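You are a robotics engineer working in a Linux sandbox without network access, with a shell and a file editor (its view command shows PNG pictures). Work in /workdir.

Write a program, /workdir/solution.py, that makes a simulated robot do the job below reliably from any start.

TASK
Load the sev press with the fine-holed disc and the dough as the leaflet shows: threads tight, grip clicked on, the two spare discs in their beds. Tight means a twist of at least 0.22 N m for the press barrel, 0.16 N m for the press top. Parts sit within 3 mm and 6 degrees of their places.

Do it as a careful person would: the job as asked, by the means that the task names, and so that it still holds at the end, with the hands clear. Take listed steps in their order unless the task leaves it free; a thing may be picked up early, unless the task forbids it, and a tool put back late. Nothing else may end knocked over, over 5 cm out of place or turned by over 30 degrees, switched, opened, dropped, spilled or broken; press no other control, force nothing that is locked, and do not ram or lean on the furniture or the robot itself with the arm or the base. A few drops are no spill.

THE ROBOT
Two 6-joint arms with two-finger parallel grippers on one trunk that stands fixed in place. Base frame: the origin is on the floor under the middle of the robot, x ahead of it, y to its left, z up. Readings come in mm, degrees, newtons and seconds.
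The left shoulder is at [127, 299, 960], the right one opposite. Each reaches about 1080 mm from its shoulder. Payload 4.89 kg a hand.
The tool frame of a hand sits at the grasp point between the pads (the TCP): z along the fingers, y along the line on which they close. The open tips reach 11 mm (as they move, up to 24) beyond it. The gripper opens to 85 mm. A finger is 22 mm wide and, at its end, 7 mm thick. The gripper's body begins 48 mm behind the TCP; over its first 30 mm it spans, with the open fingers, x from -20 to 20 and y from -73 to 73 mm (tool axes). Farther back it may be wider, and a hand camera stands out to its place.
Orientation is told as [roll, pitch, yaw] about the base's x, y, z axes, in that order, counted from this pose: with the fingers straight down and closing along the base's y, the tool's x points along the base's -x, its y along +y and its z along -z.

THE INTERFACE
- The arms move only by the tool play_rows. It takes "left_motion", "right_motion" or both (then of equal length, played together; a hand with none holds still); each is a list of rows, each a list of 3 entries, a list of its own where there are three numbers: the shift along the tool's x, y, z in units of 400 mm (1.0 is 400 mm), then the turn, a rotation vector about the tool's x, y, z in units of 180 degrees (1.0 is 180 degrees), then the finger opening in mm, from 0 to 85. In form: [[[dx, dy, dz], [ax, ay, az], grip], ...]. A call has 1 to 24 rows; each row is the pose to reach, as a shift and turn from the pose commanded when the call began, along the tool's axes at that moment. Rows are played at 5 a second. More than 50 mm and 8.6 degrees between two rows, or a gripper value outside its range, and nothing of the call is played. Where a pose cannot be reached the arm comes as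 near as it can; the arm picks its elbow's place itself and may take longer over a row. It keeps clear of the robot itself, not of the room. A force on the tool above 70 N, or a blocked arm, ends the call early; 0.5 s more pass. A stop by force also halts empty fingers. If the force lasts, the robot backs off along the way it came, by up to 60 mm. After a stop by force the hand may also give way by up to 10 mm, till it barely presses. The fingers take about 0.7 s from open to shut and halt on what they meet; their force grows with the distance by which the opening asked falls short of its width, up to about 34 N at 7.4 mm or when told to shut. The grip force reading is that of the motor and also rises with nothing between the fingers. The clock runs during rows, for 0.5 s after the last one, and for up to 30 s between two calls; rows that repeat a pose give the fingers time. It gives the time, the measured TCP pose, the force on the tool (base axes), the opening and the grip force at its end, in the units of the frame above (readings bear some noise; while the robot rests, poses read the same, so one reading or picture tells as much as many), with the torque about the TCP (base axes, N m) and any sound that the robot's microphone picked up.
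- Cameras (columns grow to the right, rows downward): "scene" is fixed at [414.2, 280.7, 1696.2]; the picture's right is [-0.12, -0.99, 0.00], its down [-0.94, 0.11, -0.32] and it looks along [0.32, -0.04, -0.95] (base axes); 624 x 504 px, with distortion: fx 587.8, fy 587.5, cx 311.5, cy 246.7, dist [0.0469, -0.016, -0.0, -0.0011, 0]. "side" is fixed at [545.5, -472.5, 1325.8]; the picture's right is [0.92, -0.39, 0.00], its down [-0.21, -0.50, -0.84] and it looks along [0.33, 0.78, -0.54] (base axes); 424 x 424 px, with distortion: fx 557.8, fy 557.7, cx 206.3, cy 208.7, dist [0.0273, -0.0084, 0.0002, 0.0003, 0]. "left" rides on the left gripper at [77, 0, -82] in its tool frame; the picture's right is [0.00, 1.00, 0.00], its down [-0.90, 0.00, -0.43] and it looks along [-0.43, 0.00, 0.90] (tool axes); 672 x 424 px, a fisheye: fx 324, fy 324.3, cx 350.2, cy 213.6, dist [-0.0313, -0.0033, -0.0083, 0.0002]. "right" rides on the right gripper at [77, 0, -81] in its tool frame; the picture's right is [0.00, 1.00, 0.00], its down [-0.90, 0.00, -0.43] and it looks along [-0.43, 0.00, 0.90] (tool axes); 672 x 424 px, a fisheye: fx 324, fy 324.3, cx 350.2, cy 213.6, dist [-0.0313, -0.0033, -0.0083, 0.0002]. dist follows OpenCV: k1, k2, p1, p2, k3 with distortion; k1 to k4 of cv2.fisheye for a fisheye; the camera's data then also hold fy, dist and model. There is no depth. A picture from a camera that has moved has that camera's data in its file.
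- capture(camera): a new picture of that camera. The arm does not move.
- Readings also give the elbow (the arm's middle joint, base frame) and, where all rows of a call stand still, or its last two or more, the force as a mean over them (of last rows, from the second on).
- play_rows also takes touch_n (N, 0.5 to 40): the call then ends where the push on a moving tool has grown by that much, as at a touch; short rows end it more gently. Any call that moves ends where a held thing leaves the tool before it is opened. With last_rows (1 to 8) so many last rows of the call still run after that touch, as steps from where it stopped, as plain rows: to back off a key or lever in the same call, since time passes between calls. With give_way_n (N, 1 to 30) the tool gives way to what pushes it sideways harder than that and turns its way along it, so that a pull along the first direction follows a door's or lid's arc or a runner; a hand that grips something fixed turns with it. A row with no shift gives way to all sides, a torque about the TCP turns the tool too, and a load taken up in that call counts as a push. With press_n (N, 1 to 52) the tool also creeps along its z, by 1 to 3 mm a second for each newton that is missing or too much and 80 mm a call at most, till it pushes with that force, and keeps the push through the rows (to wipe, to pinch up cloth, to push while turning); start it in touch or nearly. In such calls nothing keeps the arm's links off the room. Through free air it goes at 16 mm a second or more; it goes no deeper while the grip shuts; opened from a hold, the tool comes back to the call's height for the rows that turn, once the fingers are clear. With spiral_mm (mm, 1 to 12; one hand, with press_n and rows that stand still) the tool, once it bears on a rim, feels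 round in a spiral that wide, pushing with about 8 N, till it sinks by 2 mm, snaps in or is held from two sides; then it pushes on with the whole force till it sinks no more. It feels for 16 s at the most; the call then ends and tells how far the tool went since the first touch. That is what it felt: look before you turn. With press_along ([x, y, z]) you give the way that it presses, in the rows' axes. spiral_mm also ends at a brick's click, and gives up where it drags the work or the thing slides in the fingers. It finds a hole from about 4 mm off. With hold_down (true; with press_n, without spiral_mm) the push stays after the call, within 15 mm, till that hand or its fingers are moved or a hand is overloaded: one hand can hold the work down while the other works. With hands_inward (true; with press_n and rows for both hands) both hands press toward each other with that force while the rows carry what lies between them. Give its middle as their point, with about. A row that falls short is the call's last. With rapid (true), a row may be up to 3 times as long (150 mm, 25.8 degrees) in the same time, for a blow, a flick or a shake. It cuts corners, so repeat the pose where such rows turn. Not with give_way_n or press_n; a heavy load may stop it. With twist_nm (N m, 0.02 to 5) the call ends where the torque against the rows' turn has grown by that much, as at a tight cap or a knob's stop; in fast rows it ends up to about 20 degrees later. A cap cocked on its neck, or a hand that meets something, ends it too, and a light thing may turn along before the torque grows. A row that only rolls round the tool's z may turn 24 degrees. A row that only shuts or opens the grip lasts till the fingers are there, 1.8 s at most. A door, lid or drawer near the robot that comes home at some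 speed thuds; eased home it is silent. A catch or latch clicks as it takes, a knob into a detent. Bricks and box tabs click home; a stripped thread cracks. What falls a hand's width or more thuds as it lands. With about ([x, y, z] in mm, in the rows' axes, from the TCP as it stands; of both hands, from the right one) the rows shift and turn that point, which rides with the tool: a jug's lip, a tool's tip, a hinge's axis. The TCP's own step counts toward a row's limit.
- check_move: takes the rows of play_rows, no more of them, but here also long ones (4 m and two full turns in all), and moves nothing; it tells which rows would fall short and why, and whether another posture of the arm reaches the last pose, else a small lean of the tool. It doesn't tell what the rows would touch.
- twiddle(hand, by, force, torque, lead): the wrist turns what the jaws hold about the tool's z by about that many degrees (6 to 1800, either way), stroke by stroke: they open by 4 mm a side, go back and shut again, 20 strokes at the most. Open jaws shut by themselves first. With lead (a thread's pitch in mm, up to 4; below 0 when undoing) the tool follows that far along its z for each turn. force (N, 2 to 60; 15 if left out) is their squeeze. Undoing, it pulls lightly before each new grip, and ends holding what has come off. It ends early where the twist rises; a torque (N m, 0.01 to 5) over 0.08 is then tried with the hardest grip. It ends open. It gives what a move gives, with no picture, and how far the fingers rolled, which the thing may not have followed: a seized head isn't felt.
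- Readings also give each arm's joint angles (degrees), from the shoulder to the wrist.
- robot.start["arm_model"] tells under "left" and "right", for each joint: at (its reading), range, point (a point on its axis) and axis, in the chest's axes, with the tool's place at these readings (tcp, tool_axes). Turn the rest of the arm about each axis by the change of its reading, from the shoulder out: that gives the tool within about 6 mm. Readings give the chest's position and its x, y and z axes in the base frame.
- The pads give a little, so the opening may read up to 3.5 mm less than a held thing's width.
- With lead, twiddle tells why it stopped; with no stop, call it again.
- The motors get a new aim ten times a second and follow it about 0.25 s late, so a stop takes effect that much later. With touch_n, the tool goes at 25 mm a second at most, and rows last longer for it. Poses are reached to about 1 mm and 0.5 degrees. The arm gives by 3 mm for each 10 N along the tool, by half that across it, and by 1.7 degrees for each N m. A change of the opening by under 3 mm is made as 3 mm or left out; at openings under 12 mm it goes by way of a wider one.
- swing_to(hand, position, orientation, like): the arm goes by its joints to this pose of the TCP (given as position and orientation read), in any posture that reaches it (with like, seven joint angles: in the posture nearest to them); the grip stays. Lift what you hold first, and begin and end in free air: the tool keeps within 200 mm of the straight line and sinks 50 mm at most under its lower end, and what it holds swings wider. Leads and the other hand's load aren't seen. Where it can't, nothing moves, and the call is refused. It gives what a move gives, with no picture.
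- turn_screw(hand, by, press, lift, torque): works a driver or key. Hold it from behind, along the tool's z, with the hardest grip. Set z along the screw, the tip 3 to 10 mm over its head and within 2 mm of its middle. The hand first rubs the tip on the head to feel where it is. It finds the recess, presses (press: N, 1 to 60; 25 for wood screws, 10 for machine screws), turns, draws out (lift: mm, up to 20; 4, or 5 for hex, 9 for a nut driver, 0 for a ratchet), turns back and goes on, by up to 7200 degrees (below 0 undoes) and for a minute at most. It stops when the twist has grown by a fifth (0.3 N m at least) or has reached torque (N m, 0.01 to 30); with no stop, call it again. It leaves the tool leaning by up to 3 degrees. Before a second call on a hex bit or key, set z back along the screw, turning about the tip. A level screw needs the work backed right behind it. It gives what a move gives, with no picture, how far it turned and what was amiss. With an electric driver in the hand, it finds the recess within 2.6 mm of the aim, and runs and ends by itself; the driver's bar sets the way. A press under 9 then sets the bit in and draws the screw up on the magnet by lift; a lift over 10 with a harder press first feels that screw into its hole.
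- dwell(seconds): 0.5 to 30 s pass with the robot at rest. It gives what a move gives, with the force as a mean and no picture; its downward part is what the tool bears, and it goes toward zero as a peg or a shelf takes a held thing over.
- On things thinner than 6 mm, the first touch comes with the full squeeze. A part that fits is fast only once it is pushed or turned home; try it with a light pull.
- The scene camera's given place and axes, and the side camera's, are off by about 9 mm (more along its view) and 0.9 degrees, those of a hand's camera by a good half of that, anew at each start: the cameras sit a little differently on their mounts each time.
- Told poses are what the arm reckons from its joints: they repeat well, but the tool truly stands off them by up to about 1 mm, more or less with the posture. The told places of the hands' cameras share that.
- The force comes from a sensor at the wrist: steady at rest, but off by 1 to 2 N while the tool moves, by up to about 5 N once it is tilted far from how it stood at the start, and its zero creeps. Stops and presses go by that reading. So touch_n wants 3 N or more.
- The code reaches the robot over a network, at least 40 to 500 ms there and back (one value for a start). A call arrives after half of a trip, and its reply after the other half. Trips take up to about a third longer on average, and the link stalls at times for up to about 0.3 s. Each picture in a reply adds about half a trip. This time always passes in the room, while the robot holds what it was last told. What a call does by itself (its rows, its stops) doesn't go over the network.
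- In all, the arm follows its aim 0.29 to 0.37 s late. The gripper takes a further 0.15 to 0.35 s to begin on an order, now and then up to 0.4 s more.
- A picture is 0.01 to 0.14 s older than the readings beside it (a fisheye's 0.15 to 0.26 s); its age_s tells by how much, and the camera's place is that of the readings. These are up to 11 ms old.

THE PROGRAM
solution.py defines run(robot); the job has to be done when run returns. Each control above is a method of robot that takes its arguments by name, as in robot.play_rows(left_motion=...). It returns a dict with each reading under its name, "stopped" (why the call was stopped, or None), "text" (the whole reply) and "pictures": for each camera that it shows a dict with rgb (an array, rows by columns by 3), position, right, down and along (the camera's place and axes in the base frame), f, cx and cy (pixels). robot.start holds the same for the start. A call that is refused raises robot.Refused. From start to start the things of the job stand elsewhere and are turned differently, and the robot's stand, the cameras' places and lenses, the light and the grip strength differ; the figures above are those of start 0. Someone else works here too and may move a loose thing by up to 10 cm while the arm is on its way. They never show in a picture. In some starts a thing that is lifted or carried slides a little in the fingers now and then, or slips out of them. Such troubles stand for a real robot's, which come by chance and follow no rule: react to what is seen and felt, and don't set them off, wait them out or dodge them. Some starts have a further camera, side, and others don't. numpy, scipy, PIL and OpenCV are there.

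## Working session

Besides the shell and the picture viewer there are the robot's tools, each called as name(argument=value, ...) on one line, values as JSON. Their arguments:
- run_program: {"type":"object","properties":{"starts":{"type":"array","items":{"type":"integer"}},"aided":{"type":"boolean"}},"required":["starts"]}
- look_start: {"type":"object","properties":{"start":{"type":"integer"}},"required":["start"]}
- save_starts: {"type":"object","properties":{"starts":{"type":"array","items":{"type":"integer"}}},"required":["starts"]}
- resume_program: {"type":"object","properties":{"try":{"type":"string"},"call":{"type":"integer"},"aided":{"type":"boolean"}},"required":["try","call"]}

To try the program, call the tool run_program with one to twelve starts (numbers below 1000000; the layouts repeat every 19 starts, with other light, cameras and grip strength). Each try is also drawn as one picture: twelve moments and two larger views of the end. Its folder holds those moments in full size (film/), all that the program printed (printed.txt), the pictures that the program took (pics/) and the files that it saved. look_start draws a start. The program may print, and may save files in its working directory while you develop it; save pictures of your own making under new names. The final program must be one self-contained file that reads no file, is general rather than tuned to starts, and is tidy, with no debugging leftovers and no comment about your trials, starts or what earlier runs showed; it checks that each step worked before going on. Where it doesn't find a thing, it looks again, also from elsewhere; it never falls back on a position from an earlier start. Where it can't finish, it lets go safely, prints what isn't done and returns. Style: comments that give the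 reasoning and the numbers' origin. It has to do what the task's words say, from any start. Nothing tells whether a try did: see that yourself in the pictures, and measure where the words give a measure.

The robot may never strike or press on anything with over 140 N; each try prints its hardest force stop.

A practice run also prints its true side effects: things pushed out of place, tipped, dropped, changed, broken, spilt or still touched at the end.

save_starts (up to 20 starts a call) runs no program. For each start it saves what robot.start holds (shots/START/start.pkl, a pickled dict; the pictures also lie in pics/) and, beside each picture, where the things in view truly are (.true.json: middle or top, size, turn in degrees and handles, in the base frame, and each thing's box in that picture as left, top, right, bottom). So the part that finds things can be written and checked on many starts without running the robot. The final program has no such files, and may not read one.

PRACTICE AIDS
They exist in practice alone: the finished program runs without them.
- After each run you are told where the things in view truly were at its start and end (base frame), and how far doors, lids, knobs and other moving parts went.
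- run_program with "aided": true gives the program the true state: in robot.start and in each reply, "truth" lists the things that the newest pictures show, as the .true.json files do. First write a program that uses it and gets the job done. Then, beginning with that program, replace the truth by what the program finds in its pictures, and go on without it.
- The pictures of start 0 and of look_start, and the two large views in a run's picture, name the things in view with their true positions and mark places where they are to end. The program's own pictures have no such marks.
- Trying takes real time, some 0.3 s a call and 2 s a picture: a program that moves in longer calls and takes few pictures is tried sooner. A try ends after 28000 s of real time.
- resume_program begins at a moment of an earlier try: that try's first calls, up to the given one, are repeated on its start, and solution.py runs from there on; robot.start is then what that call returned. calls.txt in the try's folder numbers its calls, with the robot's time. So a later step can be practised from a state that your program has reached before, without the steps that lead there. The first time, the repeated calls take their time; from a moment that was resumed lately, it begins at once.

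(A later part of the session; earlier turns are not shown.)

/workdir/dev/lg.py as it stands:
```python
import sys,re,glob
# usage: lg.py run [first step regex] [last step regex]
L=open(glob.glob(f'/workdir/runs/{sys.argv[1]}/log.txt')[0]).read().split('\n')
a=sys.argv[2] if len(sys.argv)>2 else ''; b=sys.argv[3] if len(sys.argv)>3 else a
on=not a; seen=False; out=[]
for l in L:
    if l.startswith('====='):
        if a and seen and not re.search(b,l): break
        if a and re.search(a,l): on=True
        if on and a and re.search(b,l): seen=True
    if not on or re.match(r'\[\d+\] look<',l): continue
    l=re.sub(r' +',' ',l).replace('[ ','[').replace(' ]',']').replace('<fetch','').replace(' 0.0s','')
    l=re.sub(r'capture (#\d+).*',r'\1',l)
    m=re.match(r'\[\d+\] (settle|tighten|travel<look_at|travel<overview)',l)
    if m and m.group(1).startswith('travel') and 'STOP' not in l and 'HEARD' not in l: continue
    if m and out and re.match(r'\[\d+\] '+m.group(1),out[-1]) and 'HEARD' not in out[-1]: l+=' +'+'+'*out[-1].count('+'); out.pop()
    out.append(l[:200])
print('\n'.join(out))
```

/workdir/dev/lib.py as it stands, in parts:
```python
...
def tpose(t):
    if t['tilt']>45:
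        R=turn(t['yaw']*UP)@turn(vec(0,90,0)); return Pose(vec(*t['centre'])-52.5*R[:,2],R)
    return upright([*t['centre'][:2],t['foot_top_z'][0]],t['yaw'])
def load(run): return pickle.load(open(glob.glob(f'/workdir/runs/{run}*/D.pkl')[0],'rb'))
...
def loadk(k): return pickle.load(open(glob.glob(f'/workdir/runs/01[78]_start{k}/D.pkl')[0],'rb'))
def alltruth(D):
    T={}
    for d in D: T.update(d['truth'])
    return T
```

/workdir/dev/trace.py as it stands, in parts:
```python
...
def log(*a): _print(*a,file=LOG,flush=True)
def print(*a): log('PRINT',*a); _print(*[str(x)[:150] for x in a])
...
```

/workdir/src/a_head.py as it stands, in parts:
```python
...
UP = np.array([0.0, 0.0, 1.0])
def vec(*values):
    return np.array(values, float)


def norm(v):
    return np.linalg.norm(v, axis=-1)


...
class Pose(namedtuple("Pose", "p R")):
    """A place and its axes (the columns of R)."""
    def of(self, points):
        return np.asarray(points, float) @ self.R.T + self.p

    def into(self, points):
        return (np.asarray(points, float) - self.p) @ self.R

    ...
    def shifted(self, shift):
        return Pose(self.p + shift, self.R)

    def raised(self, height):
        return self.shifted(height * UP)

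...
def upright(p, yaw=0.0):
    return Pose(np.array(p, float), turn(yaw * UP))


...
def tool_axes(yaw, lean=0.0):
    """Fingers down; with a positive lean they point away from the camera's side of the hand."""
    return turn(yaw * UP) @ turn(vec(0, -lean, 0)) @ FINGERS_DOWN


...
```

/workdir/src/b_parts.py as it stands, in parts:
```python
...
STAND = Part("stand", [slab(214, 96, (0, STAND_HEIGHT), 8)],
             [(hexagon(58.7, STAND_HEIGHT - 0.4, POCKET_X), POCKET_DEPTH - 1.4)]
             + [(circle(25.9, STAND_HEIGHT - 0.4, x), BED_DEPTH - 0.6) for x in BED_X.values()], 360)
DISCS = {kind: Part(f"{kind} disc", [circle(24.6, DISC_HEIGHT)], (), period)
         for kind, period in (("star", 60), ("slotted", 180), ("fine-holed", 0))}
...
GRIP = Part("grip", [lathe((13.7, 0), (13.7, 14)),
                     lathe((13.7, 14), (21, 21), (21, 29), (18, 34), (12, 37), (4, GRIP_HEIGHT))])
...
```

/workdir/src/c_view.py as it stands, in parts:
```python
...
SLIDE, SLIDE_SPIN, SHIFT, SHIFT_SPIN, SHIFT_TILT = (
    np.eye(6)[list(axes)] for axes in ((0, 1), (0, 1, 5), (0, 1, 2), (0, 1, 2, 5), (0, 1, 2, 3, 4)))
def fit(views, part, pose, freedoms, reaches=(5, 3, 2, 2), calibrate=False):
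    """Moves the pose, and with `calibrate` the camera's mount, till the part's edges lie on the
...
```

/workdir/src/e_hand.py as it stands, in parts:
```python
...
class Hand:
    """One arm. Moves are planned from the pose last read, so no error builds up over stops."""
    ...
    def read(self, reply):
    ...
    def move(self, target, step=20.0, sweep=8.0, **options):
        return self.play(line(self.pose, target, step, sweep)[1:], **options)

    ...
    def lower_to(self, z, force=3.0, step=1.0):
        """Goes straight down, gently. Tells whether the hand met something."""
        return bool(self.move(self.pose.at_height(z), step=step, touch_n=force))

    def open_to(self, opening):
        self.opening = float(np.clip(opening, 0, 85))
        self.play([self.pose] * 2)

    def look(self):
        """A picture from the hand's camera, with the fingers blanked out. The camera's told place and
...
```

```bash
cd /workdir && python3 dev/lg.py 019_start24 "top over" "grip clicked" | grep -v "settle<screw_on\|open_to<screw_on"; echo; python3 dev/lg.py 019_start20 "grip onto" "grip clicked";  python3 dev/lg.py 019_start27 | head -20
```

```text
===== top over the rod t=550
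 > plan top [124] [18] 86.00 [4] -> (G(-20,0,0) <[874.6 292.4 865.1] y19.2 t0.0>) 0.1s
[339] travel<take [820. 402.3 806.] [-0.2 0.2 -20.1] F [0.8 -0.7 -0.2] T 0.01 w 84.8 0.2 
[341] #43
 > locate [1] top <[820.2 402.6 738.3] y-0.0 t0.0> -> (<[819.8 402.6 738.3] y-0.0 t0.0> 0.92)
[342] take [820. 402.5 805.8] [0.1 0. -19.7] F [0.1 -0.8 -0.1] T 0.01 w 72.0 0.0 
[343] take [819.6 402.8 771.2] [0.1 0.1 -20.2] F [0. -1.2 0.] T 0.02 w 72.0 0.0 
[345] settle<take [819.7 402.9 767.4] [0.1 0. -20.2] F [0.2 -0.4 -0.6] T 0.02 w 72.0 0.0  +
[346] open_to<grip [819.6 403.1 767.6] [-0.1 -0.3 -19.8] F [0.1 -0.2 -0.2] T 0.02 w 57.6 25.6 
[347] take [818.8 402.4 778.9] [-0.1 -0.2 -19.8] F [0.3 -1.2 -2.] T -0.01 w 57.6 25.8 
[348] travel<carry [874.4 292.3 980.7] [-0.1 -0.4 -0.7] F [0.4 -0.5 -2.1] T 0.02 w 57.6 25.7 
[350] #44
 TRUE press top [875.0, 293.0, 966.0] 116.0 0 [953.0, 979.0]
 > check_hold -> (<[874.7 292.4 951.4] y19.1 t0.1> <[873.9 292.2 952.1] y19.1 t0.4> 0.95)
[351] settle<insert [874.1 292.6 956.5] [-0.1 -0.4 -0.7] F [0.1 -1.5 -1.9] T 0.01 w 57.6 25.4 
[352] lower_to<insert [874.3 292.8 940.2] [-0.1 -0.4 -0.7] F [0.7 -0.9 -1.8] T 0.03 w 57.6 25.1 
 > insert <[874.2 292.4 943.4] y-0.6 t179.7> 10 -> False
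[353] lower_to<set_top [874.3 292.8 903.4] [-0.1 -0.4 -0.7] F [0.4 -0.9 -1.3] T 0.03 w 57.6 25.4 
[354] settle<insert [874.2 292.5 902.2] [-0.1 -0.4 -0.7] F [0.5 -1.1 -1.3] T 0.02 w 57.6 25.3 
[355] lower_to<insert [873.9 292.3 894.4] [-0.1 -0.4 -0.7] F [0.5 -0.1 -3.3] T 0.02 w 57.6 25.4 touch
 > insert <[874.2 292.4 894.4] y-0.6 t179.7> 5.00 -> True
[356] open_to<release [874. 292.2 894.8] [-0.1 -0.4 -0.7] F [0.3 -1.1 -0.6] T 0.02 w 72.0 0.1 
===== top screwed tight t=585
[357] travel<screw_on [874.1 292.4 905.5] [0.1 -0.3 150.2] F [-0.2 -0.9 -0.8] T 0.02 w 72.0 0.1 
[358] travel<screw_on [874.3 292.3 893.9] [0.1 -0.3 150.2] F [0.5 -0.5 -0.7] T 0.02 w 72.0 0.0 
[359] screw_on<screw_top [874.3 292.4 893.8] [-0.2 0.2 149.8] F [0.1 -0.8 -1.2] T 0.02 w 72.0 0.0 
[361] open_to<grip [874.8 292. 894.6] [-0.1 0.2 149.7] F [1.4 -1.1 0.] T 0.02 w 58.0 27.7 
[362] screw_on<screw_top [874. 292.3 894.2] [-0.1 0.3 7.3] F [-2. 0.2 5.] T 0.06 w 58.0 27.9 
[363] screw_on<screw_top [875.2 292.7 893.6] [-0.5 0. -100.4] F [-2.3 0.4 5.1] T 0.05 w 58.0 28.1 
[365] screw_on<screw_top [874.5 291.1 891.] [-0.4 -0.1 87.3] F [1.1 -0.6 -0.3] T 0.02 w 72.0 0.0 
[366] screw_on<screw_top [874.7 292.5 893.5] [0. 0.1 150.1] F [0.1 -1.1 -0.7] T 0.0 w 72.0 0.1 
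[373] open_to<grip [874. 292.4 892.9] [-0.1 0.1 150.] F [1. 1.1 -0.3] T 0.03 w 57.6 27.6 
[374] screw_on<screw_top [874.5 292.3 891.9] [-0.1 0.4 7.2] F [1.5 -0.1 4.] T 0.03 w 57.6 27.0 
[375] screw_on<screw_top [874.1 292. 891.] [0.1 0.1 -100.1] F [1.8 1.5 4.4] T 0.05 w 57.6 27.7 
[377] screw_on<screw_top [873.9 291.8 888.1] [0.2 -0.2 87.5] F [0.5 -1.3 -0.4] T 0.01 w 72.0 0.0 
[378] screw_on<screw_top [874.5 292.6 891.2] [0. 0.1 149.9] F [0.8 -1.2 -1.4] T 0.02 w 72.0 0.1 
[385] open_to<grip [874.3 292.2 891.6] [0. 0.1 149.8] F [0.9 -0.6 -0.8] T 0.02 w 58.0 24.6 
[386] screw_on<screw_top [874.7 292.2 890.5] [-0.1 0. 7.2] F [1.6 -2.1 6.1] T 0.05 w 58.0 24.5 
[387] screw_on<screw_top [874.3 292.3 890.] [0. 0.2 -100.3] F [1.6 -1.9 4.1] T 0.05 w 58.0 25.6 
[389] screw_on<screw_top [873.5 292. 887.] [0.2 0. 87.5] F [1. -0.7 1.3] T -0.01 w 71.2 0.2 
[390] screw_on<screw_top [874.2 292.4 889.3] [0.2 -0.1 150.1] F [0.5 -0.7 -1.1] T 0.02 w 71.2 0.0 
[392] open_to<grip [874.2 292.4 889.4] [0.1 0. 150.1] F [0.7 -1. -0.8] T 0.02 w 57.6 26.9 
[393] screw_on<screw_top [874.6 292.2 888.5] [0. -0.3 7.1] F [0.1 -0.9 4.] T 0.06 w 57.6 27.6 
[394] screw_on<screw_top [874.4 292. 887.7] [0.1 0.3 -99.9] F [1.1 -2.7 5.7] T 0.07 w 57.6 27.0 
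[396] screw_on<screw_top [874.1 292.3 885.5] [0.2 0.2 87.5] F [0.5 -1.6 1.6] T -0.02 w 72.0 0.0 
[397] screw_on<screw_top [873.8 292.5 886.5] [0.3 0. 149.9] F [0.4 -0.4 -1.2] T 0.04 w 72.0 0.1 
[401] open_to<grip [874.5 292.2 887.9] [-0.4 -0.3 149.8] F [0.6 -0.3 -0.5] T 0.02 w 58.0 28.6 
[402] screw_on<screw_top [874.3 292. 887.3] [-0.4 -0.2 84.6] F [0.2 -0.2 -0.7] T -0.06 w 58.0 28.7 STOP stopped in row 13 (left hand): the torque grew by the amount asked; the commanded pose is now th
[412] tighten<screw_on [874.3 292.2 887.6] [-0.3 -0.2 62.2] F [0.9 -1.1 1.7] T 0.53 w 58.0 28.6  +++++++++
 > screw_on top <[874.3 292.3 865.1] y-0.0 t0.0> 0.38 -> 6.80 0.3s
[416] #45
 TRUE press top [875.0, 293.0, 874.0] 110.0 0 [861.0, 887.0]
[419] #46
 > fit [2] top <[874.6 292.4 859.1] y-100.8 t0.0> -> (<[874. 292. 859.1] y-100.8 t0.0> 0.68)
===== grip onto the rod t=723
 > plan grip [124] [18] 28.50 [5] -> (G(0,0,0) <[874. 292. 922.6] y-0.8 t0.0>) 0.1s
[420] travel<take [811.2 40.2 817.8] [-0.1 -0.1 -0.2] F [0.6 -0.4 0.1] T 0.03 w 85.2 0.0 
[422] #47
 > locate [1] grip <[811. 40.5 738.3] y-0.0 t0.0> -> (<[811. 40.2 738.3] y-0.0 t0.0> 1.00)
[423] take [811.2 40.2 818.1] [0.3 0.2 0.3] F [0.5 -0.4 -1.1] T 0.03 w 56.4 0.1 
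[424] take [811.1 40.1 780.] [-0.1 -0.1 -0.2] F [0.4 -1. -1.] T 0.02 w 56.4 0.0 
[425] settle<take [810.9 40.2 775.5] [-0.1 -0.1 0.1] F [1. -0.3 -1.] T 0.03 w 56.4 0.0 
[426] open_to<grip [810.9 40.2 775.6] [0. -0.1 0.3] F [0.5 -0.2 -0.6] T 0.03 w 41.6 24.3 
[427] take [810.7 40.4 787.3] [0. -0.1 0.3] F [0.4 -0.2 -1.8] T 0.0 w 41.6 24.8 
[428] travel<carry [875.2 292. 988.3] [0.1 0.3 -0.7] F [0.3 -1.2 -1.5] T 0.02 w 41.6 24.7 
[430] #48
 TRUE wooden palm grip [875.0, 293.0, 972.0] -87.0 0 [952.0, 991.0]
 > check_hold -> (<[875. 291.9 951.] y-1.0 t0.4> <[874.7 291.6 951.2] y-1.0 t0.4> 0.99)
[436] settle<insert [874.5 292.2 975.9] [-0.3 -0.1 -0.7] F [0.8 0.1 -1.3] T 0.02 w 41.6 25.0  +++++
[437] lower_to<insert [874.9 292.6 959.9] [-0.3 -0.1 -0.7] F [0.3 -1.3 -0.2] T 0.01 w 41.6 24.6 touch
 > insert <[874. 292. 959.9] y-0.5 t179.9> 12.50 -> True
[438] open_to<release [874.9 292.6 959.9] [-0.3 -0.1 -0.7] F [0.4 -0.6 -0.6] T 0.02 w 56.4 0.2 
===== grip clicked on t=756
[439] travel<feel_top [873.2 291.7 1016.5] [0.2 -0.3 0.1] F [0.8 -0.5 -1.5] T 0.01 w 56.4 0.1 
[440] open_to<feel_top [873.2 291.7 1016.6] [0.2 -0.3 0.1] F [0.4 -0.3 -1.3] T 0.01 w 0.0 24.6 
[445] settle<feel_top [874. 292.1 1005.3] [-0.1 0.1 0.1] F [0.4 -0.9 -1.2] T 0.03 w 0.0 25.2  ++++
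[446] feel_top<click_grip [874. 292.1 985.2] [-0.1 0.1 0.1] F [0.9 -0.4 -0.5] T 0.02 w 0.0 25.3 touch
 > feel_top [874. 292. 960.6] -> 960.81
[447] click_grip<run [874.3 292. 979.7] [-0.1 -0.1 0.1] F [0.1 -0.4 6.8] T 0.03 w 0.0 21.4 
[448] click_grip<run [874.3 292.3 972.6] [-0.1 -0.2 0.1] F [0.5 -0.8 11.2] T 0.04 w 0.0 20.6 
[449] click_grip<run [874.3 292. 963.6] [-0.1 -0.4 0.1] F [0.6 0. 17.5] T 0.03 w 0.0 20.6 
[450] click_grip<run [874.6 292.4 967.] [-0.1 -0.7 0.1] F [-0.7 -0.3 30.1] T 0.03 w 0.0 20.4 HEARD snap 
[451] click_grip<run [874.3 292.4 973.3] [-0.1 0.1 0.1] F [0.9 -0.1 -0.8] T 0.01 w 0.0 25.0 
[454] #49
 TRUE potato dough roll [876.0, 293.0, 791.0] 92.0 0 [761.0, 821.0]
 TRUE plunger [875.0, 293.0, 870.0] 25.0 0 [815.0, 925.0]
 TRUE wooden palm grip [875.0, 293.0, 930.0] -87.0 0 [911.0, 949.0]
[457] #50
[458] travel<run [599.9 399.5 1039.] [0. -0.1 -0.1] F [0.8 -0.1 -0.8] T 0.02 w 85.2 0.0 
PRINT The sev press is loaded.


===== grip onto the rod t=692
 > plan grip [124] [18] 28.50 [5] -> (G(0,0,0) <[831.5 356. 924.7] y9.7 t0.0>) 0.1s
[393] travel<take [615.5 107.6 819.6] [0. -0.2 0.2] F [0.8 0.3 -0.6] T -0.02 w 85.2 0.0 
[395] #44
 > locate [1] grip <[615.4 107.5 740.4] y-0.0 t0.0> -> (<[615.4 107.8 740.4] y-0.0 t0.0> 0.99)
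[396] take [615.8 107.5 819.8] [0.2 0.2 -0.3] F [1. 0.4 -0.7] T -0.01 w 55.2 0.2 
[397] take [615.4 107.7 782.] [0. -0.2 0.2] F [0.8 0.4 -0.3] T 0.0 w 55.2 0.2 
[398] settle<take [615.5 107.9 777.7] [0. -0.2 0.2] F [0.8 0.4 -0.3] T -0.02 w 55.2 0.0 
[399] open_to<grip [615.6 107.8 777.9] [0.2 0.3 0.2] F [0.6 0.3 -0.2] T -0.01 w 41.2 31.1 
[400] take [615.6 108.1 789.8] [0.2 0.2 0.2] F [0.7 0.2 -1.1] T -0.03 w 41.2 30.8 
[401] travel<carry [831.9 356.2 990.1] [0.1 0.2 9.9] F [0. 0.6 -0.7] T -0.03 w 41.2 30.1 
[402] travel<carry [832. 356.2 989.7] [0.1 0.2 9.8] F [0.3 0.4 -0.9] T -0.02 w 41.2 30.2 
[404] #45
 TRUE wooden palm grip [832.0, 356.0, 971.0] 136.0 0 [952.0, 990.0]
 > check_hold -> (<[831.9 356.2 952.2] y9.6 t0.1> <[831.5 355.9 952.7] y9.6 t1.0> 0.98)
[410] settle<insert [831.4 356.6 978.4] [0.1 0.2 9.9] F [1. 0.6 -0.6] T -0.02 w 41.2 30.7  +++++
[411] lower_to<insert [831.9 356.1 963.2] [0.1 0.2 9.9] F [0.5 0.7 0.4] T -0.01 w 41.2 30.6 touch
 > insert <[831.6 356. 962.2] y9.9 t179.6> 12.50 -> True
[412] open_to<release [831.8 356.1 963.2] [0.1 0.2 9.9] F [0.4 0.7 -0.1] T -0.01 w 56.0 0.0 
===== grip clicked on t=727
[413] travel<feel_top [831.5 355.9 1018.6] [0.2 0.3 -0.3] F [0.9 0.5 -0.9] T -0.01 w 56.0 0.0 
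[414] open_to<feel_top [831.5 355.9 1018.6] [0.2 0.3 -0.3] F [0.9 0.2 -1.1] T -0.02 w 0.0 31.3 
[415] settle<feel_top [831.3 355.9 1007.] [0. -0.1 0.3] F [1. 0.3 -0.5] T -0.01 w 0.0 31.6 
[416] feel_top<click_grip [831.7 356.2 987.2] [-0.3 0. -0.2] F [0.9 0.2 0.5] T -0.01 w 0.0 31.3 touch
 > feel_top [831.5 356. 962.7] -> 962.81
[417] click_grip<run [831.6 356.3 983.9] [-0.2 -0.2 -0.2] F [0.1 0.8 8.4] T -0.01 w 0.0 29.1 
[418] click_grip<run [831.3 356.4 980.6] [-0.2 -0.2 -0.2] F [0.4 0.4 14.2] T 0.0 w 0.0 30.2 HEARD snap 
[419] click_grip<run [832.1 355.6 998.] [-0.3 -0.1 -0.2] F [1.1 0.7 -1.1] T -0.03 w 0.0 31.7 
[422] #46
 TRUE wooden palm grip [832.0, 356.0, 943.0] 136.0 0 [924.0, 962.0]
[425] #47
[426] travel<run [599.1 398.9 1040.2] [0.2 0. 0.3] F [0.7 0.5 -0.6] T -0.02 w 85.2 0.1 
PRINT The sev press is loaded.

[1] run<run [481. 514.3 1034.4] [0. 0. -0.1] F [0.2 -0.4 -0.4] T 0.0 w 85.2 0.0 
===== finding the stand t=0
[4] #0
[7] #1
[10] #2
[13] #3
 > find_stand [4] -> <[802.4 223.5 740.] y-100.4 t0.0> 1.0s
[16] #4
[19] #5
[22] #6
 > fit [7] stand <[802.4 223.5 740.] y-100.4 t0.0> (10 8 6 4 3 2) -> (<[804.7 218.9 735.6] y-100.0 t0.0> 0.73) 0.1s
PRINT finding the stand: the views of the stand disagree
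[23] open_to<release [803. 206.5 939.8] [-0.3 0. -89.9] F [0.2 0. -0.7] T -0.01 w 85.2 0.0 
[26] #7
[29] #8
[32] #9
[35] #10
 > find_stand [4] -> <[802.1 223.8 740.] y-100.5 t0.0> 1.1s
[38] #11
[41] #12
```

```bash
cd /workdir
python3 dev/lg.py 019_start20 "plunger into" "plunger down" | tail -14; python3 - <<'E'
import pickle
D=pickle.load(open('/workdir/runs/019_start24/D.pkl','rb'))
for i in (36,48,49): print(D[i]['truth'].get('potato dough roll'))
print(D[49]['truth'].get('plunger'))
E
sed -n 445,452p runs/019_start24/calls.txt | cut -c1-400; cat > solution.py <<'E'
def run(robot):
    print(robot.start['left_position'])
E
```

```text
[289] open_to<release [831.8 356. 939.] [0. -0.4 10.3] F [1.1 -0.3 -0.7] T -0.01 w 40.0 0.0 
===== plunger down on the dough t=488
[290] travel<feel_top [831.9 356.3 988.8] [-0.2 0.2 -0.3] F [0.6 0.2 -0.7] T -0.02 w 40.0 0.0 
[291] open_to<feel_top [831.9 356.2 988.8] [-0.2 0.2 -0.2] F [1. 0.4 -0.7] T -0.02 w 0.0 31.5 
[292] settle<feel_top [831.8 356.4 981.8] [-0.2 0.2 -0.2] F [0.8 0.1 0.] T -0.01 w 0.0 31.5 
[293] feel_top<seat_plunger [831.9 356.9 963.8] [0.1 0.1 0.2] F [0.9 0.1 0.4] T 0.0 w 0.0 31.2 touch
 > feel_top [831.9 356.5 937.2] -> 939.41
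[294] lower_to<seat_plunger [832. 356.9 963.7] [0.2 -0.1 0.2] F [1. 0.3 5.1] T 0.0 w 0.0 28.3 
[295] lower_to<seat_plunger [832.6 356.9 962.2] [0.2 -0.2 0.2] F [0.9 0.4 8.] T 0.01 w 0.0 29.2 
[296] seat_plunger<run [832.1 357.3 977.4] [0.1 0.1 0.2] F [0.6 0.1 -0.6] T -0.01 w 0.0 30.9 
[299] #38
 TRUE plunger [831.0, 356.0, 883.0] -41.0 0 [828.0, 938.0]
[302] #39
 > fit [2] barrel <[831.9 356.5 767.2] y-90.3 t0.0> -> (<[831.7 356.3 767.2] y-90.3 t0.0> 0.83)
{'name': 'potato dough roll', 'centre': [875.0, 293.0, 921.0], 'size': [41.0, 39.0, 60.0], 'yaw': 109.0, 'tilt': 0, 'foot_top_z': [891.0, 951.0]}
{'name': 'potato dough roll', 'centre': [876.0, 293.0, 797.0], 'size': [41.0, 39.0, 60.0], 'yaw': 91.0, 'tilt': 0, 'foot_top_z': [767.0, 827.0]}
{'name': 'potato dough roll', 'centre': [876.0, 293.0, 791.0], 'size': [41.0, 39.0, 60.0], 'yaw': 92.0, 'tilt': 0, 'foot_top_z': [761.0, 821.0]}
{'name': 'plunger', 'centre': [875.0, 293.0, 870.0], 'size': [43.0, 43.0, 110.0], 'yaw': 25.0, 'tilt': 0, 'foot_top_z': [815.0, 925.0]}
445 764.4 s play_rows
446 768.1 s play_rows
447 770.5 s play_rows
448 772.9 s play_rows
449 775.2 s play_rows
450 777.6 s play_rows
451 779.5 s play_rows
452 782.9 s play_rows
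```

resume_program(try="019_start24", call=438)

```text
start 24: the program ran to its end; ended at 756 s after 0 calls; force stops 0; side effects: none; picture: runs/020_start24/film.png
truly, at the start (base frame, mm): sev press stand middle [864.0, 233.0, 754.0], turned -100.0 degrees; six-sided ring middle [727.0, 374.0, 749.0], turned -38.0 degrees; fine-holed disc middle [750.0, 190.0, 761.0], turned -90.0 degrees; potato dough roll middle [972.0, 155.0, 770.0], turned 102.0 degrees; plunger middle [925.0, 431.0, 795.0], turned 21.0 degrees; star disc middle [749.0, 112.0, 761.0], turned -90.0 degrees; slotted disc middle [750.0, 268.0, 761.0], turned -90.0 degrees; press barrel middle [723.0, 462.0, 792.0], turned 166.0 degrees; press top middle [820.0, 403.0, 753.0], turned 97.0 degrees; wooden palm grip middle [812.0, 41.0, 759.0], turned -86.0 degrees
truly, at the end (base frame, mm): sev press stand middle [864.0, 233.0, 754.0], turned -100.0 degrees; six-sided ring middle [875.0, 293.0, 770.0], turned -44.0 degrees; fine-holed disc middle [874.0, 293.0, 766.0], turned -77.0 degrees; potato dough roll middle [876.0, 293.0, 797.0], turned 92.0 degrees; plunger middle [875.0, 293.0, 882.0], turned 25.0 degrees; star disc middle [863.0, 227.0, 765.0], turned -100.0 degrees; slotted disc middle [850.0, 166.0, 767.0], turned -100.0 degrees; press barrel middle [875.0, 293.0, 820.0], turned 151.0 degrees; press top middle [875.0, 293.0, 874.0], turned 110.0 degrees; wooden palm grip middle [875.0, 293.0, 943.0], turned -87.0 degrees; disc board middle [750.0, 190.0, 750.0], turned -90.0 degrees; sev press leaflet middle [1120.0, 234.0, 873.0], turned -92.0 degrees; steel saucer middle [907.0, 50.0, 745.0], turned 180.0 degrees
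[874.8, 292.3, 959.8]
```

```bash
cd /workdir && cat > dev/xbase.py <<'E'
np.set_printoptions(precision=1,suppress=True,linewidth=250)
def tr(robot,names=('potato dough roll','plunger','wooden palm grip'),cam='left'):
    T={t['name']:t for t in robot.capture(camera=cam).get('truth') or []}
    return [(T[n]['foot_top_z']) if n in T else None for n in names]
def st(h): return '%s F%s T%s w%.1f %.1f %s %s'%(h.pose.p,h.force,h.torque.round(2).tolist(),h.width,h.squeeze,h.reply.get('heard') or '',(h.reply.get('stopped') or '')[:60])
E
cat > dev/x.sh <<'E'
cd /workdir; cat src/[a-h]_*.py dev/xbase.py dev/$1.py > solution.py; python3 -m py_compile solution.py
E
cat > dev/x1.py <<'E'
def run(robot):
    h=Hand(robot,'left'); h.opening=0
    for i in range(14):
        h.read(robot.play_rows(left_motion=[[[0,0,1.2/400],[0,0,0],0]]*4))
        print('%.1f %.1f'%(h.pose.p[2],h.force[2]),h.reply.get('heard'),tr(robot))
        if h.reply.get('heard'): break
    h.move(h.pose.raised(30),step=4); print(tr(robot))
E
sh dev/x.sh x1
```

```text
(no output)
```

resume_program(try="019_start24", call=446, aided=true)

```text
start 24: the program ran to its end; ended at 794 s after 30 calls; force stops 0; side effects: none; picture: runs/021_start24/film.png
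truly, at the start (base frame, mm): sev press stand middle [864.0, 233.0, 754.0], turned -100.0 degrees; six-sided ring middle [727.0, 374.0, 749.0], turned -38.0 degrees; fine-holed disc middle [750.0, 190.0, 761.0], turned -90.0 degrees; potato dough roll middle [972.0, 155.0, 770.0], turned 102.0 degrees; plunger middle [925.0, 431.0, 795.0], turned 21.0 degrees; star disc middle [749.0, 112.0, 761.0], turned -90.0 degrees; slotted disc middle [750.0, 268.0, 761.0], turned -90.0 degrees; press barrel middle [723.0, 462.0, 792.0], turned 166.0 degrees; press top middle [820.0, 403.0, 753.0], turned 97.0 degrees; wooden palm grip middle [812.0, 41.0, 759.0], turned -86.0 degrees
truly, at the end (base frame, mm): sev press stand middle [864.0, 233.0, 754.0], turned -100.0 degrees; six-sided ring middle [875.0, 293.0, 770.0], turned -44.0 degrees; plunger middle [875.0, 293.0, 876.0], turned 25.0 degrees; star disc middle [863.0, 227.0, 765.0], turned -100.0 degrees; slotted disc middle [850.0, 166.0, 767.0], turned -100.0 degrees; press barrel middle [875.0, 293.0, 820.0], turned 151.0 degrees; press top middle [875.0, 293.0, 874.0], turned 111.0 degrees; wooden palm grip middle [875.0, 293.0, 937.0], turned -87.0 degrees; disc board middle [750.0, 190.0, 750.0], turned -90.0 degrees; sev press leaflet middle [1120.0, 234.0, 873.0], turned -92.0 degrees; steel saucer middle [907.0, 50.0, 745.0], turned 180.0 degrees
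985.3 1.4 None [None, [827.0, 937.0], [924.0, 962.0]]
985.2 2.9 None [None, [827.0, 937.0], [924.0, 962.0]]
984.9 5.0 None [None, [826.0, 936.0], [924.0, 962.0]]
983.3 4.8 None [None, [825.0, 935.0], [922.0, 960.0]]
982.3 5.3 None [None, [824.0, 934.0], [921.0, 959.0]]
981.6 5.0 None [None, [823.0, 933.0], [920.0, 958.0]]
980.3 5.7 None [None, [822.0, 932.0], [919.0, 957.0]]
979.4 6.2 None [None, [821.0, 931.0], [918.0, 956.0]]
978.7 7.1 None [None, [820.0, 930.0], [918.0, 956.0]]
978.2 7.2 None [None, [820.0, 930.0], [917.0, 955.0]]
976.9 7.8 None [None, [819.0, 929.0], [916.0, 954.0]]
976.2 8.7 None [None, [818.0, 928.0], [915.0, 953.0]]
975.8 9.2 None [None, [817.0, 928.0], [915.0, 953.0]]
974.7 10.4 None [None, [816.0, 926.0], [913.0, 952.0]]
[None, [821.0, 931.0], [918.0, 956.0]]
```

```bash
cd /workdir && cat > dev/x1.py <<'E'
def run(robot):
    h=Hand(robot,'left'); h.opening=0
    for i in range(26):
        h.read(robot.play_rows(left_motion=[[[0,0,1.2/400],[0,0,0],0]]*4))
        print('%.1f %.1f'%(h.pose.p[2],h.force[2]),h.reply.get('heard') or '',tr(robot,('plunger','wooden palm grip')) if i%3==0 else '')
        if h.force[2]>30: break
    for i in range(10):
        h.read(robot.play_rows(left_motion=[[[0,0,-2.5/400],[0,0,0],0]]*4))
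        print('%.1f %.1f'%(h.pose.p[2],h.force[2]))
    h.move(h.pose.raised(30),step=4); print(tr(robot))
E
sh dev/x.sh x1
```

```text
(no output)
```

resume_program(try="019_start20", call=416, aided=true)

```text
start 20: the program ran to its end; ended at 785 s after 39 calls; force stops 0; side effects: none; picture: runs/022_start20/film.png
truly, at the start (base frame, mm): sev press stand middle [831.0, 295.0, 754.0], turned -91.0 degrees; six-sided ring middle [684.0, 351.0, 749.0], turned -124.0 degrees; fine-holed disc middle [694.0, 161.0, 761.0], turned -90.0 degrees; potato dough roll middle [763.0, 103.0, 770.0], turned 13.0 degrees; plunger middle [928.0, 373.0, 795.0], turned -52.0 degrees; star disc middle [694.0, 83.0, 761.0], turned -90.0 degrees; slotted disc middle [694.0, 239.0, 761.0], turned -90.0 degrees; press barrel middle [788.0, 496.0, 765.0], turned -9.0 degrees; press top middle [896.0, 483.0, 753.0], turned 111.0 degrees; wooden palm grip middle [615.0, 108.0, 759.0], turned 126.0 degrees; folded blue t-shirt middle [825.0, -128.0, 771.0], turned -89.0 degrees; folded blue t-shirt middle [823.0, -125.0, 750.0], turned -91.0 degrees; disc board middle [694.0, 161.0, 750.0], turned -90.0 degrees
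truly, at the end (base frame, mm): sev press stand middle [831.0, 295.0, 754.0], turned -91.0 degrees; six-sided ring middle [832.0, 356.0, 770.0], turned -95.0 degrees; fine-holed disc middle [832.0, 356.0, 766.0], turned -16.0 degrees; potato dough roll middle [833.0, 355.0, 797.0], turned 18.0 degrees; plunger middle [832.0, 356.0, 882.0], turned -45.0 degrees; star disc middle [830.0, 288.0, 765.0], turned -91.0 degrees; slotted disc middle [830.0, 227.0, 765.0], turned -91.0 degrees; press barrel middle [832.0, 356.0, 820.0], turned 175.0 degrees; press top middle [832.0, 356.0, 874.0], turned 114.0 degrees; wooden palm grip middle [832.0, 356.0, 943.0], turned 136.0 degrees; sev press leaflet middle [1071.0, 290.0, 873.0], turned -90.0 degrees; disc board middle [694.0, 161.0, 750.0], turned -90.0 degrees; steel saucer middle [857.0, 100.0, 745.0], turned 180.0 degrees
987.1 2.1  [[828.0, 938.0], [925.0, 963.0]]
987.0 4.2  
987.0 5.8  
985.9 7.7  [[827.0, 937.0], [924.0, 962.0]]
985.1 7.5  
984.3 8.3  
983.0 8.8  [[824.0, 934.0], [921.0, 959.0]]
982.2 9.0  
980.9 9.3  
980.1 9.8  [[821.0, 931.0], [918.0, 956.0]]
979.2 10.3  
979.2 13.0 snap 
979.8 16.0  [[822.0, 932.0], [918.0, 956.0]]
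980.0 18.9  
980.0 20.5  
980.0 22.5  [[822.0, 932.0], [918.0, 956.0]]
980.0 24.0  
980.0 27.6  
980.0 29.5  [[822.0, 932.0], [918.0, 956.0]]
980.0 31.3  
980.0 27.9
980.0 22.4
980.0 18.5
980.1 13.0
980.1 9.5
980.2 4.4
981.3 2.9
984.3 1.4
985.4 -0.3
987.6 -0.4
[[767.0, 827.0], [827.0, 937.0], [924.0, 962.0]]
```

```bash
cd /workdir && cat > dev/x2.py <<'E'
def run(robot):
    h=Hand(robot,'left'); h.opening=0
    P=h.pose
    h.move(P.raised(15),step=4); h.open_to(56); h.move(P.raised(-24),step=4); h.open_to(30)
    h.move(P.raised(20),step=4); h.move(P.shifted(vec(-130,0,20)),step=15); h.move(P.shifted(vec(-130,0,-190)),step=15); h.lower_to(770); h.open_to(60)
    h.move(P.shifted(vec(-130,0,20)),step=15); h.open_to(0); h.move(P.raised(20),step=15); h.move(P.raised(-18),step=4); h.lower_to(950)
    o=[]
    for i in range(26):
        h.read(robot.play_rows(left_motion=[[[0,0,1.5/400],[0,0,0],0]]*3))
        o.append('%.1f/%.1f%s'%(h.pose.p[2]-134.4,h.force[2],h.reply.get('heard') or ''))
        if h.force[2]>22: break
    print(*o,tr(robot)); o=[]
    for i in range(12):
        h.read(robot.play_rows(left_motion=[[[0,0,-2.5/400],[0,0,0],0]]*3))
        o.append('%.1f/%.1f'%(h.pose.p[2]-134.4,h.force[2]))
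    h.move(h.pose.raised(30),step=4); print(*o,tr(robot))
E
sh dev/x.sh x2
```

```text
(no output)
```

resume_program(try="019_start20", call=416, aided=true)

```text
start 20: the program ran to its end; ended at 822 s after 55 calls; force stops 0; side effects: sev dough broken; picture: runs/023_start20/film.png
truly, at the start (base frame, mm): sev press stand middle [831.0, 295.0, 754.0], turned -91.0 degrees; six-sided ring middle [684.0, 351.0, 749.0], turned -124.0 degrees; fine-holed disc middle [694.0, 161.0, 761.0], turned -90.0 degrees; potato dough roll middle [763.0, 103.0, 770.0], turned 13.0 degrees; plunger middle [928.0, 373.0, 795.0], turned -52.0 degrees; star disc middle [694.0, 83.0, 761.0], turned -90.0 degrees; slotted disc middle [694.0, 239.0, 761.0], turned -90.0 degrees; press barrel middle [788.0, 496.0, 765.0], turned -9.0 degrees; press top middle [896.0, 483.0, 753.0], turned 111.0 degrees; wooden palm grip middle [615.0, 108.0, 759.0], turned 126.0 degrees; folded blue t-shirt middle [825.0, -128.0, 771.0], turned -89.0 degrees; folded blue t-shirt middle [823.0, -125.0, 750.0], turned -91.0 degrees; disc board middle [694.0, 161.0, 750.0], turned -90.0 degrees
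truly, at the end (base frame, mm): sev press stand middle [831.0, 295.0, 754.0], turned -91.0 degrees; six-sided ring middle [832.0, 356.0, 770.0], turned -95.0 degrees; plunger middle [832.0, 356.0, 861.0], turned -45.0 degrees; star disc middle [830.0, 288.0, 765.0], turned -91.0 degrees; slotted disc middle [830.0, 227.0, 765.0], turned -91.0 degrees; press barrel middle [832.0, 356.0, 820.0], turned 175.0 degrees; press top middle [832.0, 356.0, 874.0], turned 114.0 degrees; wooden palm grip middle [702.0, 355.0, 759.0], turned 145.0 degrees; sev press leaflet middle [1071.0, 290.0, 873.0], turned -90.0 degrees; disc board middle [694.0, 161.0, 750.0], turned -90.0 degrees; steel saucer middle [857.0, 100.0, 745.0], turned 180.0 degrees
827.2/2.2 827.1/5.5 827.0/7.6 825.5/8.8 824.2/8.7 823.0/9.2 822.0/9.6 820.3/10.2 819.5/9.9 818.6/11.0 817.0/12.3 816.0/13.1 815.5/14.6 814.4/15.8 812.9/14.7 811.6/15.6 810.4/16.5 809.4/17.7 807.8/18.0 806.6/18.2 805.2/18.5 804.6/18.3 803.0/20.2 802.0/19.5 801.2/20.7 799.9/21.2 [None, [800.0, 911.0], [740.0, 778.0]]
799.8/16.2 799.8/12.8 800.6/9.0 801.0/6.8 802.5/4.3 804.0/2.2 805.9/-1.1 808.0/-1.0 810.7/-1.1 812.9/-0.7 815.7/-0.8 818.2/-1.2 [None, [806.0, 916.0], [740.0, 778.0]]
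```

```bash
cd /workdir
cat > dev/t6.py <<'E'
exec(open('/workdir/dev/lib.py').read())
for k in range(19,38):
    T=alltruth(loadk(k)); s=tpose(T['sev press stand']); p=s.of((-62,0,0))
    L=T.get('sev press leaflet')
    print(k,p[:2].round(),round(s.yaw),'dR',round(norm(p[:2]-(60,-420))),'dL',round(norm(p[:2]-(60,420))),L and (L['centre'],L['yaw']))
S=pickle.load(open('/workdir/shots/0/start.pkl','rb'))
print(json.dumps(S['arm_model']['right']))
for k in (0,3,7): 
    S=pickle.load(open(f'/workdir/shots/{k}/start.pkl','rb')); print(S['chest position'],S['chest axes'],S['right_position'])
E
python3 dev/t6.py
```

```text
19 [868. 287.] -110 dR 1074 dL 819 ([1060.0, 244.0, 873.0], -91.0)
20 [832. 357.] -91 dR 1095 dL 775 ([1071.0, 290.0, 873.0], -90.0)
21 [813. 343.] -73 dR 1072 dL 757 ([1079.0, 239.0, 873.0], -90.0)
22 [868. 216.] 123 dR 1028 dL 833 ([1063.0, 226.0, 873.0], -90.0)
23 [884. 291.] -120 dR 1088 dL 834 ([1072.0, 216.0, 873.0], -89.0)
24 [875. 294.] -100 dR 1083 dL 824 ([1120.0, 234.0, 873.0], -92.0)
25 [858. 302.] -80 dR 1076 dL 807 ([1080.0, 217.0, 873.0], -90.0)
26 [897. 256.] 93 dR 1076 dL 853 ([1074.0, 288.0, 873.0], -90.0)
27 [823. 286.] -100 dR 1039 dL 774 ([1071.0, 240.0, 873.0], -90.0)
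28 [812. 291.] -94 dR 1035 dL 763 ([1068.0, 239.0, 873.0], -90.0)
29 [824. 181.] 90 dR 972 dL 801 ([1036.0, 223.0, 873.0], -89.0)
30 [936. 326.] -127 dR 1151 dL 881 ([1127.0, 219.0, 873.0], -90.0)
31 [884. 346.] -93 dR 1125 dL 828 ([1057.0, 238.0, 873.0], -88.0)
32 [817. 355.] -78 dR 1083 dL 760 ([1071.0, 290.0, 873.0], -90.0)
33 [829. 177.] 69 dR 973 dL 806 ([1076.0, 218.0, 873.0], -89.0)
34 [861. 291.] -94 dR 1071 dL 812 ([1128.0, 258.0, 873.0], -91.0)
35 [806. 296.] -95 dR 1034 dL 757 ([1048.0, 173.0, 873.0], -96.0)
36 [850. 283.] -90 dR 1058 dL 802 ([1122.0, 272.0, 873.0], -91.0)
37 [896. 304.] -95 dR 1106 dL 844 ([1168.0, 218.0, 873.0], -89.0)
{"at": [23.53, 16.36, 0.0, 86.63, 103.08, 90.01, 23.67], "range": [[-170.0, 170.0], [-95.0, 112.0], [0.0, 0.0], [2.0, 164.0], [-66.0, 273.0], [-170.0, 170.0], [-175.0, 175.0]], "point": [[60.0, -420.0, 0.0], [4.9, -293.5, 0.0], [4.9, -293.5, 0.0], [167.0, -365.8, 407.8], [517.2, -213.3, 319.6], [466.5, -96.8, 319.6], [558.3, -56.8, 219.8]], "axis": [[0.0, 0.0, 1.0], [-0.3993, 0.9168, 0.0], [0.0, 0.0, 0.0], [-0.3993, 0.9168, 0.0], [0.3993, -0.9168, 0.0], [-0.9168, -0.3993, -0.0015], [0.0014, 0.0005, -1.0]], "slides": [false, false, false, false, false, false, false], "tcp": [558.5, -56.8, 77.7], "tool_axes": [[-1.0, 0.0024, -0.0014], [0.0024, 1.0, 0.0005], [0.0014, 0.0005, -1.0]]}
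[-0.1, 0.1, 960.1] [[1.0, -0.0004, 0.0], [0.0004, 1.0, 0.0], [0.0, 0.0, 1.0]] [558.5, -56.9, 1037.9]
[0.2, 0.1, 960.1] [[1.0, 0.0, 0.0], [0.0, 1.0, 0.0], [0.0, 0.0, 1.0]] [560.6, -11.7, 1020.5]
[0.1, -0.3, 960.0] [[1.0, -0.0004, 0.0], [0.0004, 1.0, 0.0], [0.0, 0.0, 1.0]] [472.0, 47.5, 985.2]
```

```bash
cd /workdir && cat > dev/x3.py <<'E'
def run(robot):
    h=Hand(robot,'left'); h.opening=0
    r=Hand(robot,'right')
    P=h.pose; h.move(P.raised(10),step=4)
    rod=vec(874.3,292.3,902)
    head=np.degrees(np.arctan2(rod[1]+420,rod[0]-60))
    R=tool_axes(head,75); tool=Pose(rod-15*R[:,2],R)
    r.opening=40
    print(r.move(tool.shifted(-70*R[:,2]),step=30,sweep=6),st(r))
    r.move(tool,step=4); print(tool.p,st(r),r.reply['right_joint angles'],r.reply['right_orientation'])
    r.open_to(0); print(st(r))
    h.lower_to(980)
    for i in range(26):
        rep=robot.play_rows(left_motion=[[[0,0,1.5/400],[0,0,0],0]]*3,right_motion=[[(r.pose.R.T@(0.7*UP)/400).tolist(),[0,0,0],0]]*3); h.read(rep); r.read(rep)
        print('%.1f %.1f | %.1f'%(h.pose.p[2],h.force[2],r.pose.p[2]),r.force,h.reply.get('heard') or '')
        if h.reply.get('heard') or h.pose.p[2]<976: break
    print(tr(robot)); robot.capture(camera='scene'); robot.capture(camera='right')
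    r.open_to(40); print(st(h))
    h.move(h.pose.raised(30),step=4); r.move(tool.shifted(-70*R[:,2]),step=5); print(tr(robot))
E
sh dev/x.sh x3
```

```text
(no output)
```

resume_program(try="019_start24", call=446, aided=true)

```text
start 24: the program ran to its end; ended at 804 s after 20 calls; force stops 0; side effects: none; picture: runs/024_start24/film.png
truly, at the start (base frame, mm): sev press stand middle [864.0, 233.0, 754.0], turned -100.0 degrees; six-sided ring middle [727.0, 374.0, 749.0], turned -38.0 degrees; fine-holed disc middle [750.0, 190.0, 761.0], turned -90.0 degrees; potato dough roll middle [972.0, 155.0, 770.0], turned 102.0 degrees; plunger middle [925.0, 431.0, 795.0], turned 21.0 degrees; star disc middle [749.0, 112.0, 761.0], turned -90.0 degrees; slotted disc middle [750.0, 268.0, 761.0], turned -90.0 degrees; press barrel middle [723.0, 462.0, 792.0], turned 166.0 degrees; press top middle [820.0, 403.0, 753.0], turned 97.0 degrees; wooden palm grip middle [812.0, 41.0, 759.0], turned -86.0 degrees
truly, at the end (base frame, mm): sev press stand middle [864.0, 233.0, 754.0], turned -100.0 degrees; six-sided ring middle [875.0, 293.0, 770.0], turned -44.0 degrees; plunger middle [875.0, 292.0, 882.0], turned 25.0 degrees; star disc middle [863.0, 227.0, 765.0], turned -100.0 degrees; slotted disc middle [850.0, 166.0, 767.0], turned -100.0 degrees; press barrel middle [875.0, 293.0, 820.0], turned 151.0 degrees; press top middle [875.0, 293.0, 874.0], turned 111.0 degrees; wooden palm grip middle [875.0, 292.0, 943.0], turned -87.0 degrees; disc board middle [750.0, 190.0, 750.0], turned -90.0 degrees; steel saucer middle [907.0, 50.0, 745.0], turned 180.0 degrees; sev press leaflet middle [1120.0, 234.0, 873.0],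 turned -92.0 degrees; folded blue t-shirt middle [875.0, -178.0, 771.0], turned -89.0 degrees
None [812.8 238.2 924.2] F[-2.4 -4.4 -4.8] T[0.57, -0.59, 0.2] w40.4 0.0  
[863.4 282.8 905.9] [863.3 282.9 905.6] F[-2.5 -4.7 -4.8] T[0.57, -0.6, 0.22] w40.4 0.2   [32.0, 85.6, 0.0, 22.4, 182.9, 81.2, -2.3] [0.1, -75.1, 41.0]
[863.2 282.9 905.8] F[-2.9 -4.6 -4.1] T[0.56, -0.61, 0.21] w11.6 31.0  
985.4 3.3 | 905.9 [-2.8 -5.2 -7.8] 
985.4 5.2 | 905.9 [ -2.7  -4.9 -10.2] 
985.4 7.0 | 906.0 [ -3.   -5.1 -14.2] 
985.4 11.2 | 906.1 [ -1.5  -4.  -18.4] 
985.4 14.8 | 906.1 [ -1.7  -4.1 -20.1] 
985.4 16.3 | 906.3 [ -3.1  -5.3 -22.9] 
985.4 18.5 | 906.4 [ -1.9  -4.4 -24.8] 
985.0 21.0 | 907.0 [ -3.3  -5.4 -24.7] snap
[None, [828.0, 938.0], [924.0, 962.0]]
[874.7 292.8 985. ] F[ 1.8  0.4 21. ] T[0.03, 0.13, 0.02] w0.0 21.3 snap 
[None, [827.0, 937.0], [924.0, 962.0]]
```

```bash
cd /workdir
cat > dev/x4.py <<'E'
def run(robot):
    np.set_printoptions(precision=2)
    h=Hand(robot,'left'); h.opening=85
    h.mount[:6]=[-8.66, -3.58, -8.32, -0.25, 0.04, 0.56]
    h.move(h.pose.raised(60)); h.move(Pose(vec(845,150,1020),tool_axes(60)))
    T=Pose(vec(845,150,815),tool_axes(60)); h.move(T)
    stand=upright((863,231.5,738.3),-100.3); S=STAND._replace(recesses=())
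    rng=np.random.default_rng(0)
    def see(tag):
        v=h.look(); h.mount[6:]=0
        p,m=fit([v],DISCS['star'],upright((862.2,226.3,762.3)),SLIDE)
        print(tag,'read',h.pose.p-T.p,'cam',v.told.of((0,0,0))+v.told.R@(C)-T.p,'seen',p.p[:2]-(862,226),round(m,2))
    v=h.look(); C=v.told.into(h.pose.p)
    cmd=np.zeros(3)
    for d in [(0,0,0),(.3,0,0),(.3,0,0),(-.3,0,0),(-.3,0,0),(0,.3,0),(0,.3,0),(0,-.3,0),(0,-.3,0),(0,0,.3),(0,0,-.3),(0,0,-3),(0,0,3),(.1,0,0),(-.1,0,0),(0,.1,0),(0,-.1,0)]:
        h.read(robot.play_rows(left_motion=[[(h.pose.R.T@vec(*d)/400).tolist(),[0,0,0],85]])); cmd+=d; see(cmd)
E
sh dev/x.sh x4
```

```text
(no output)
```

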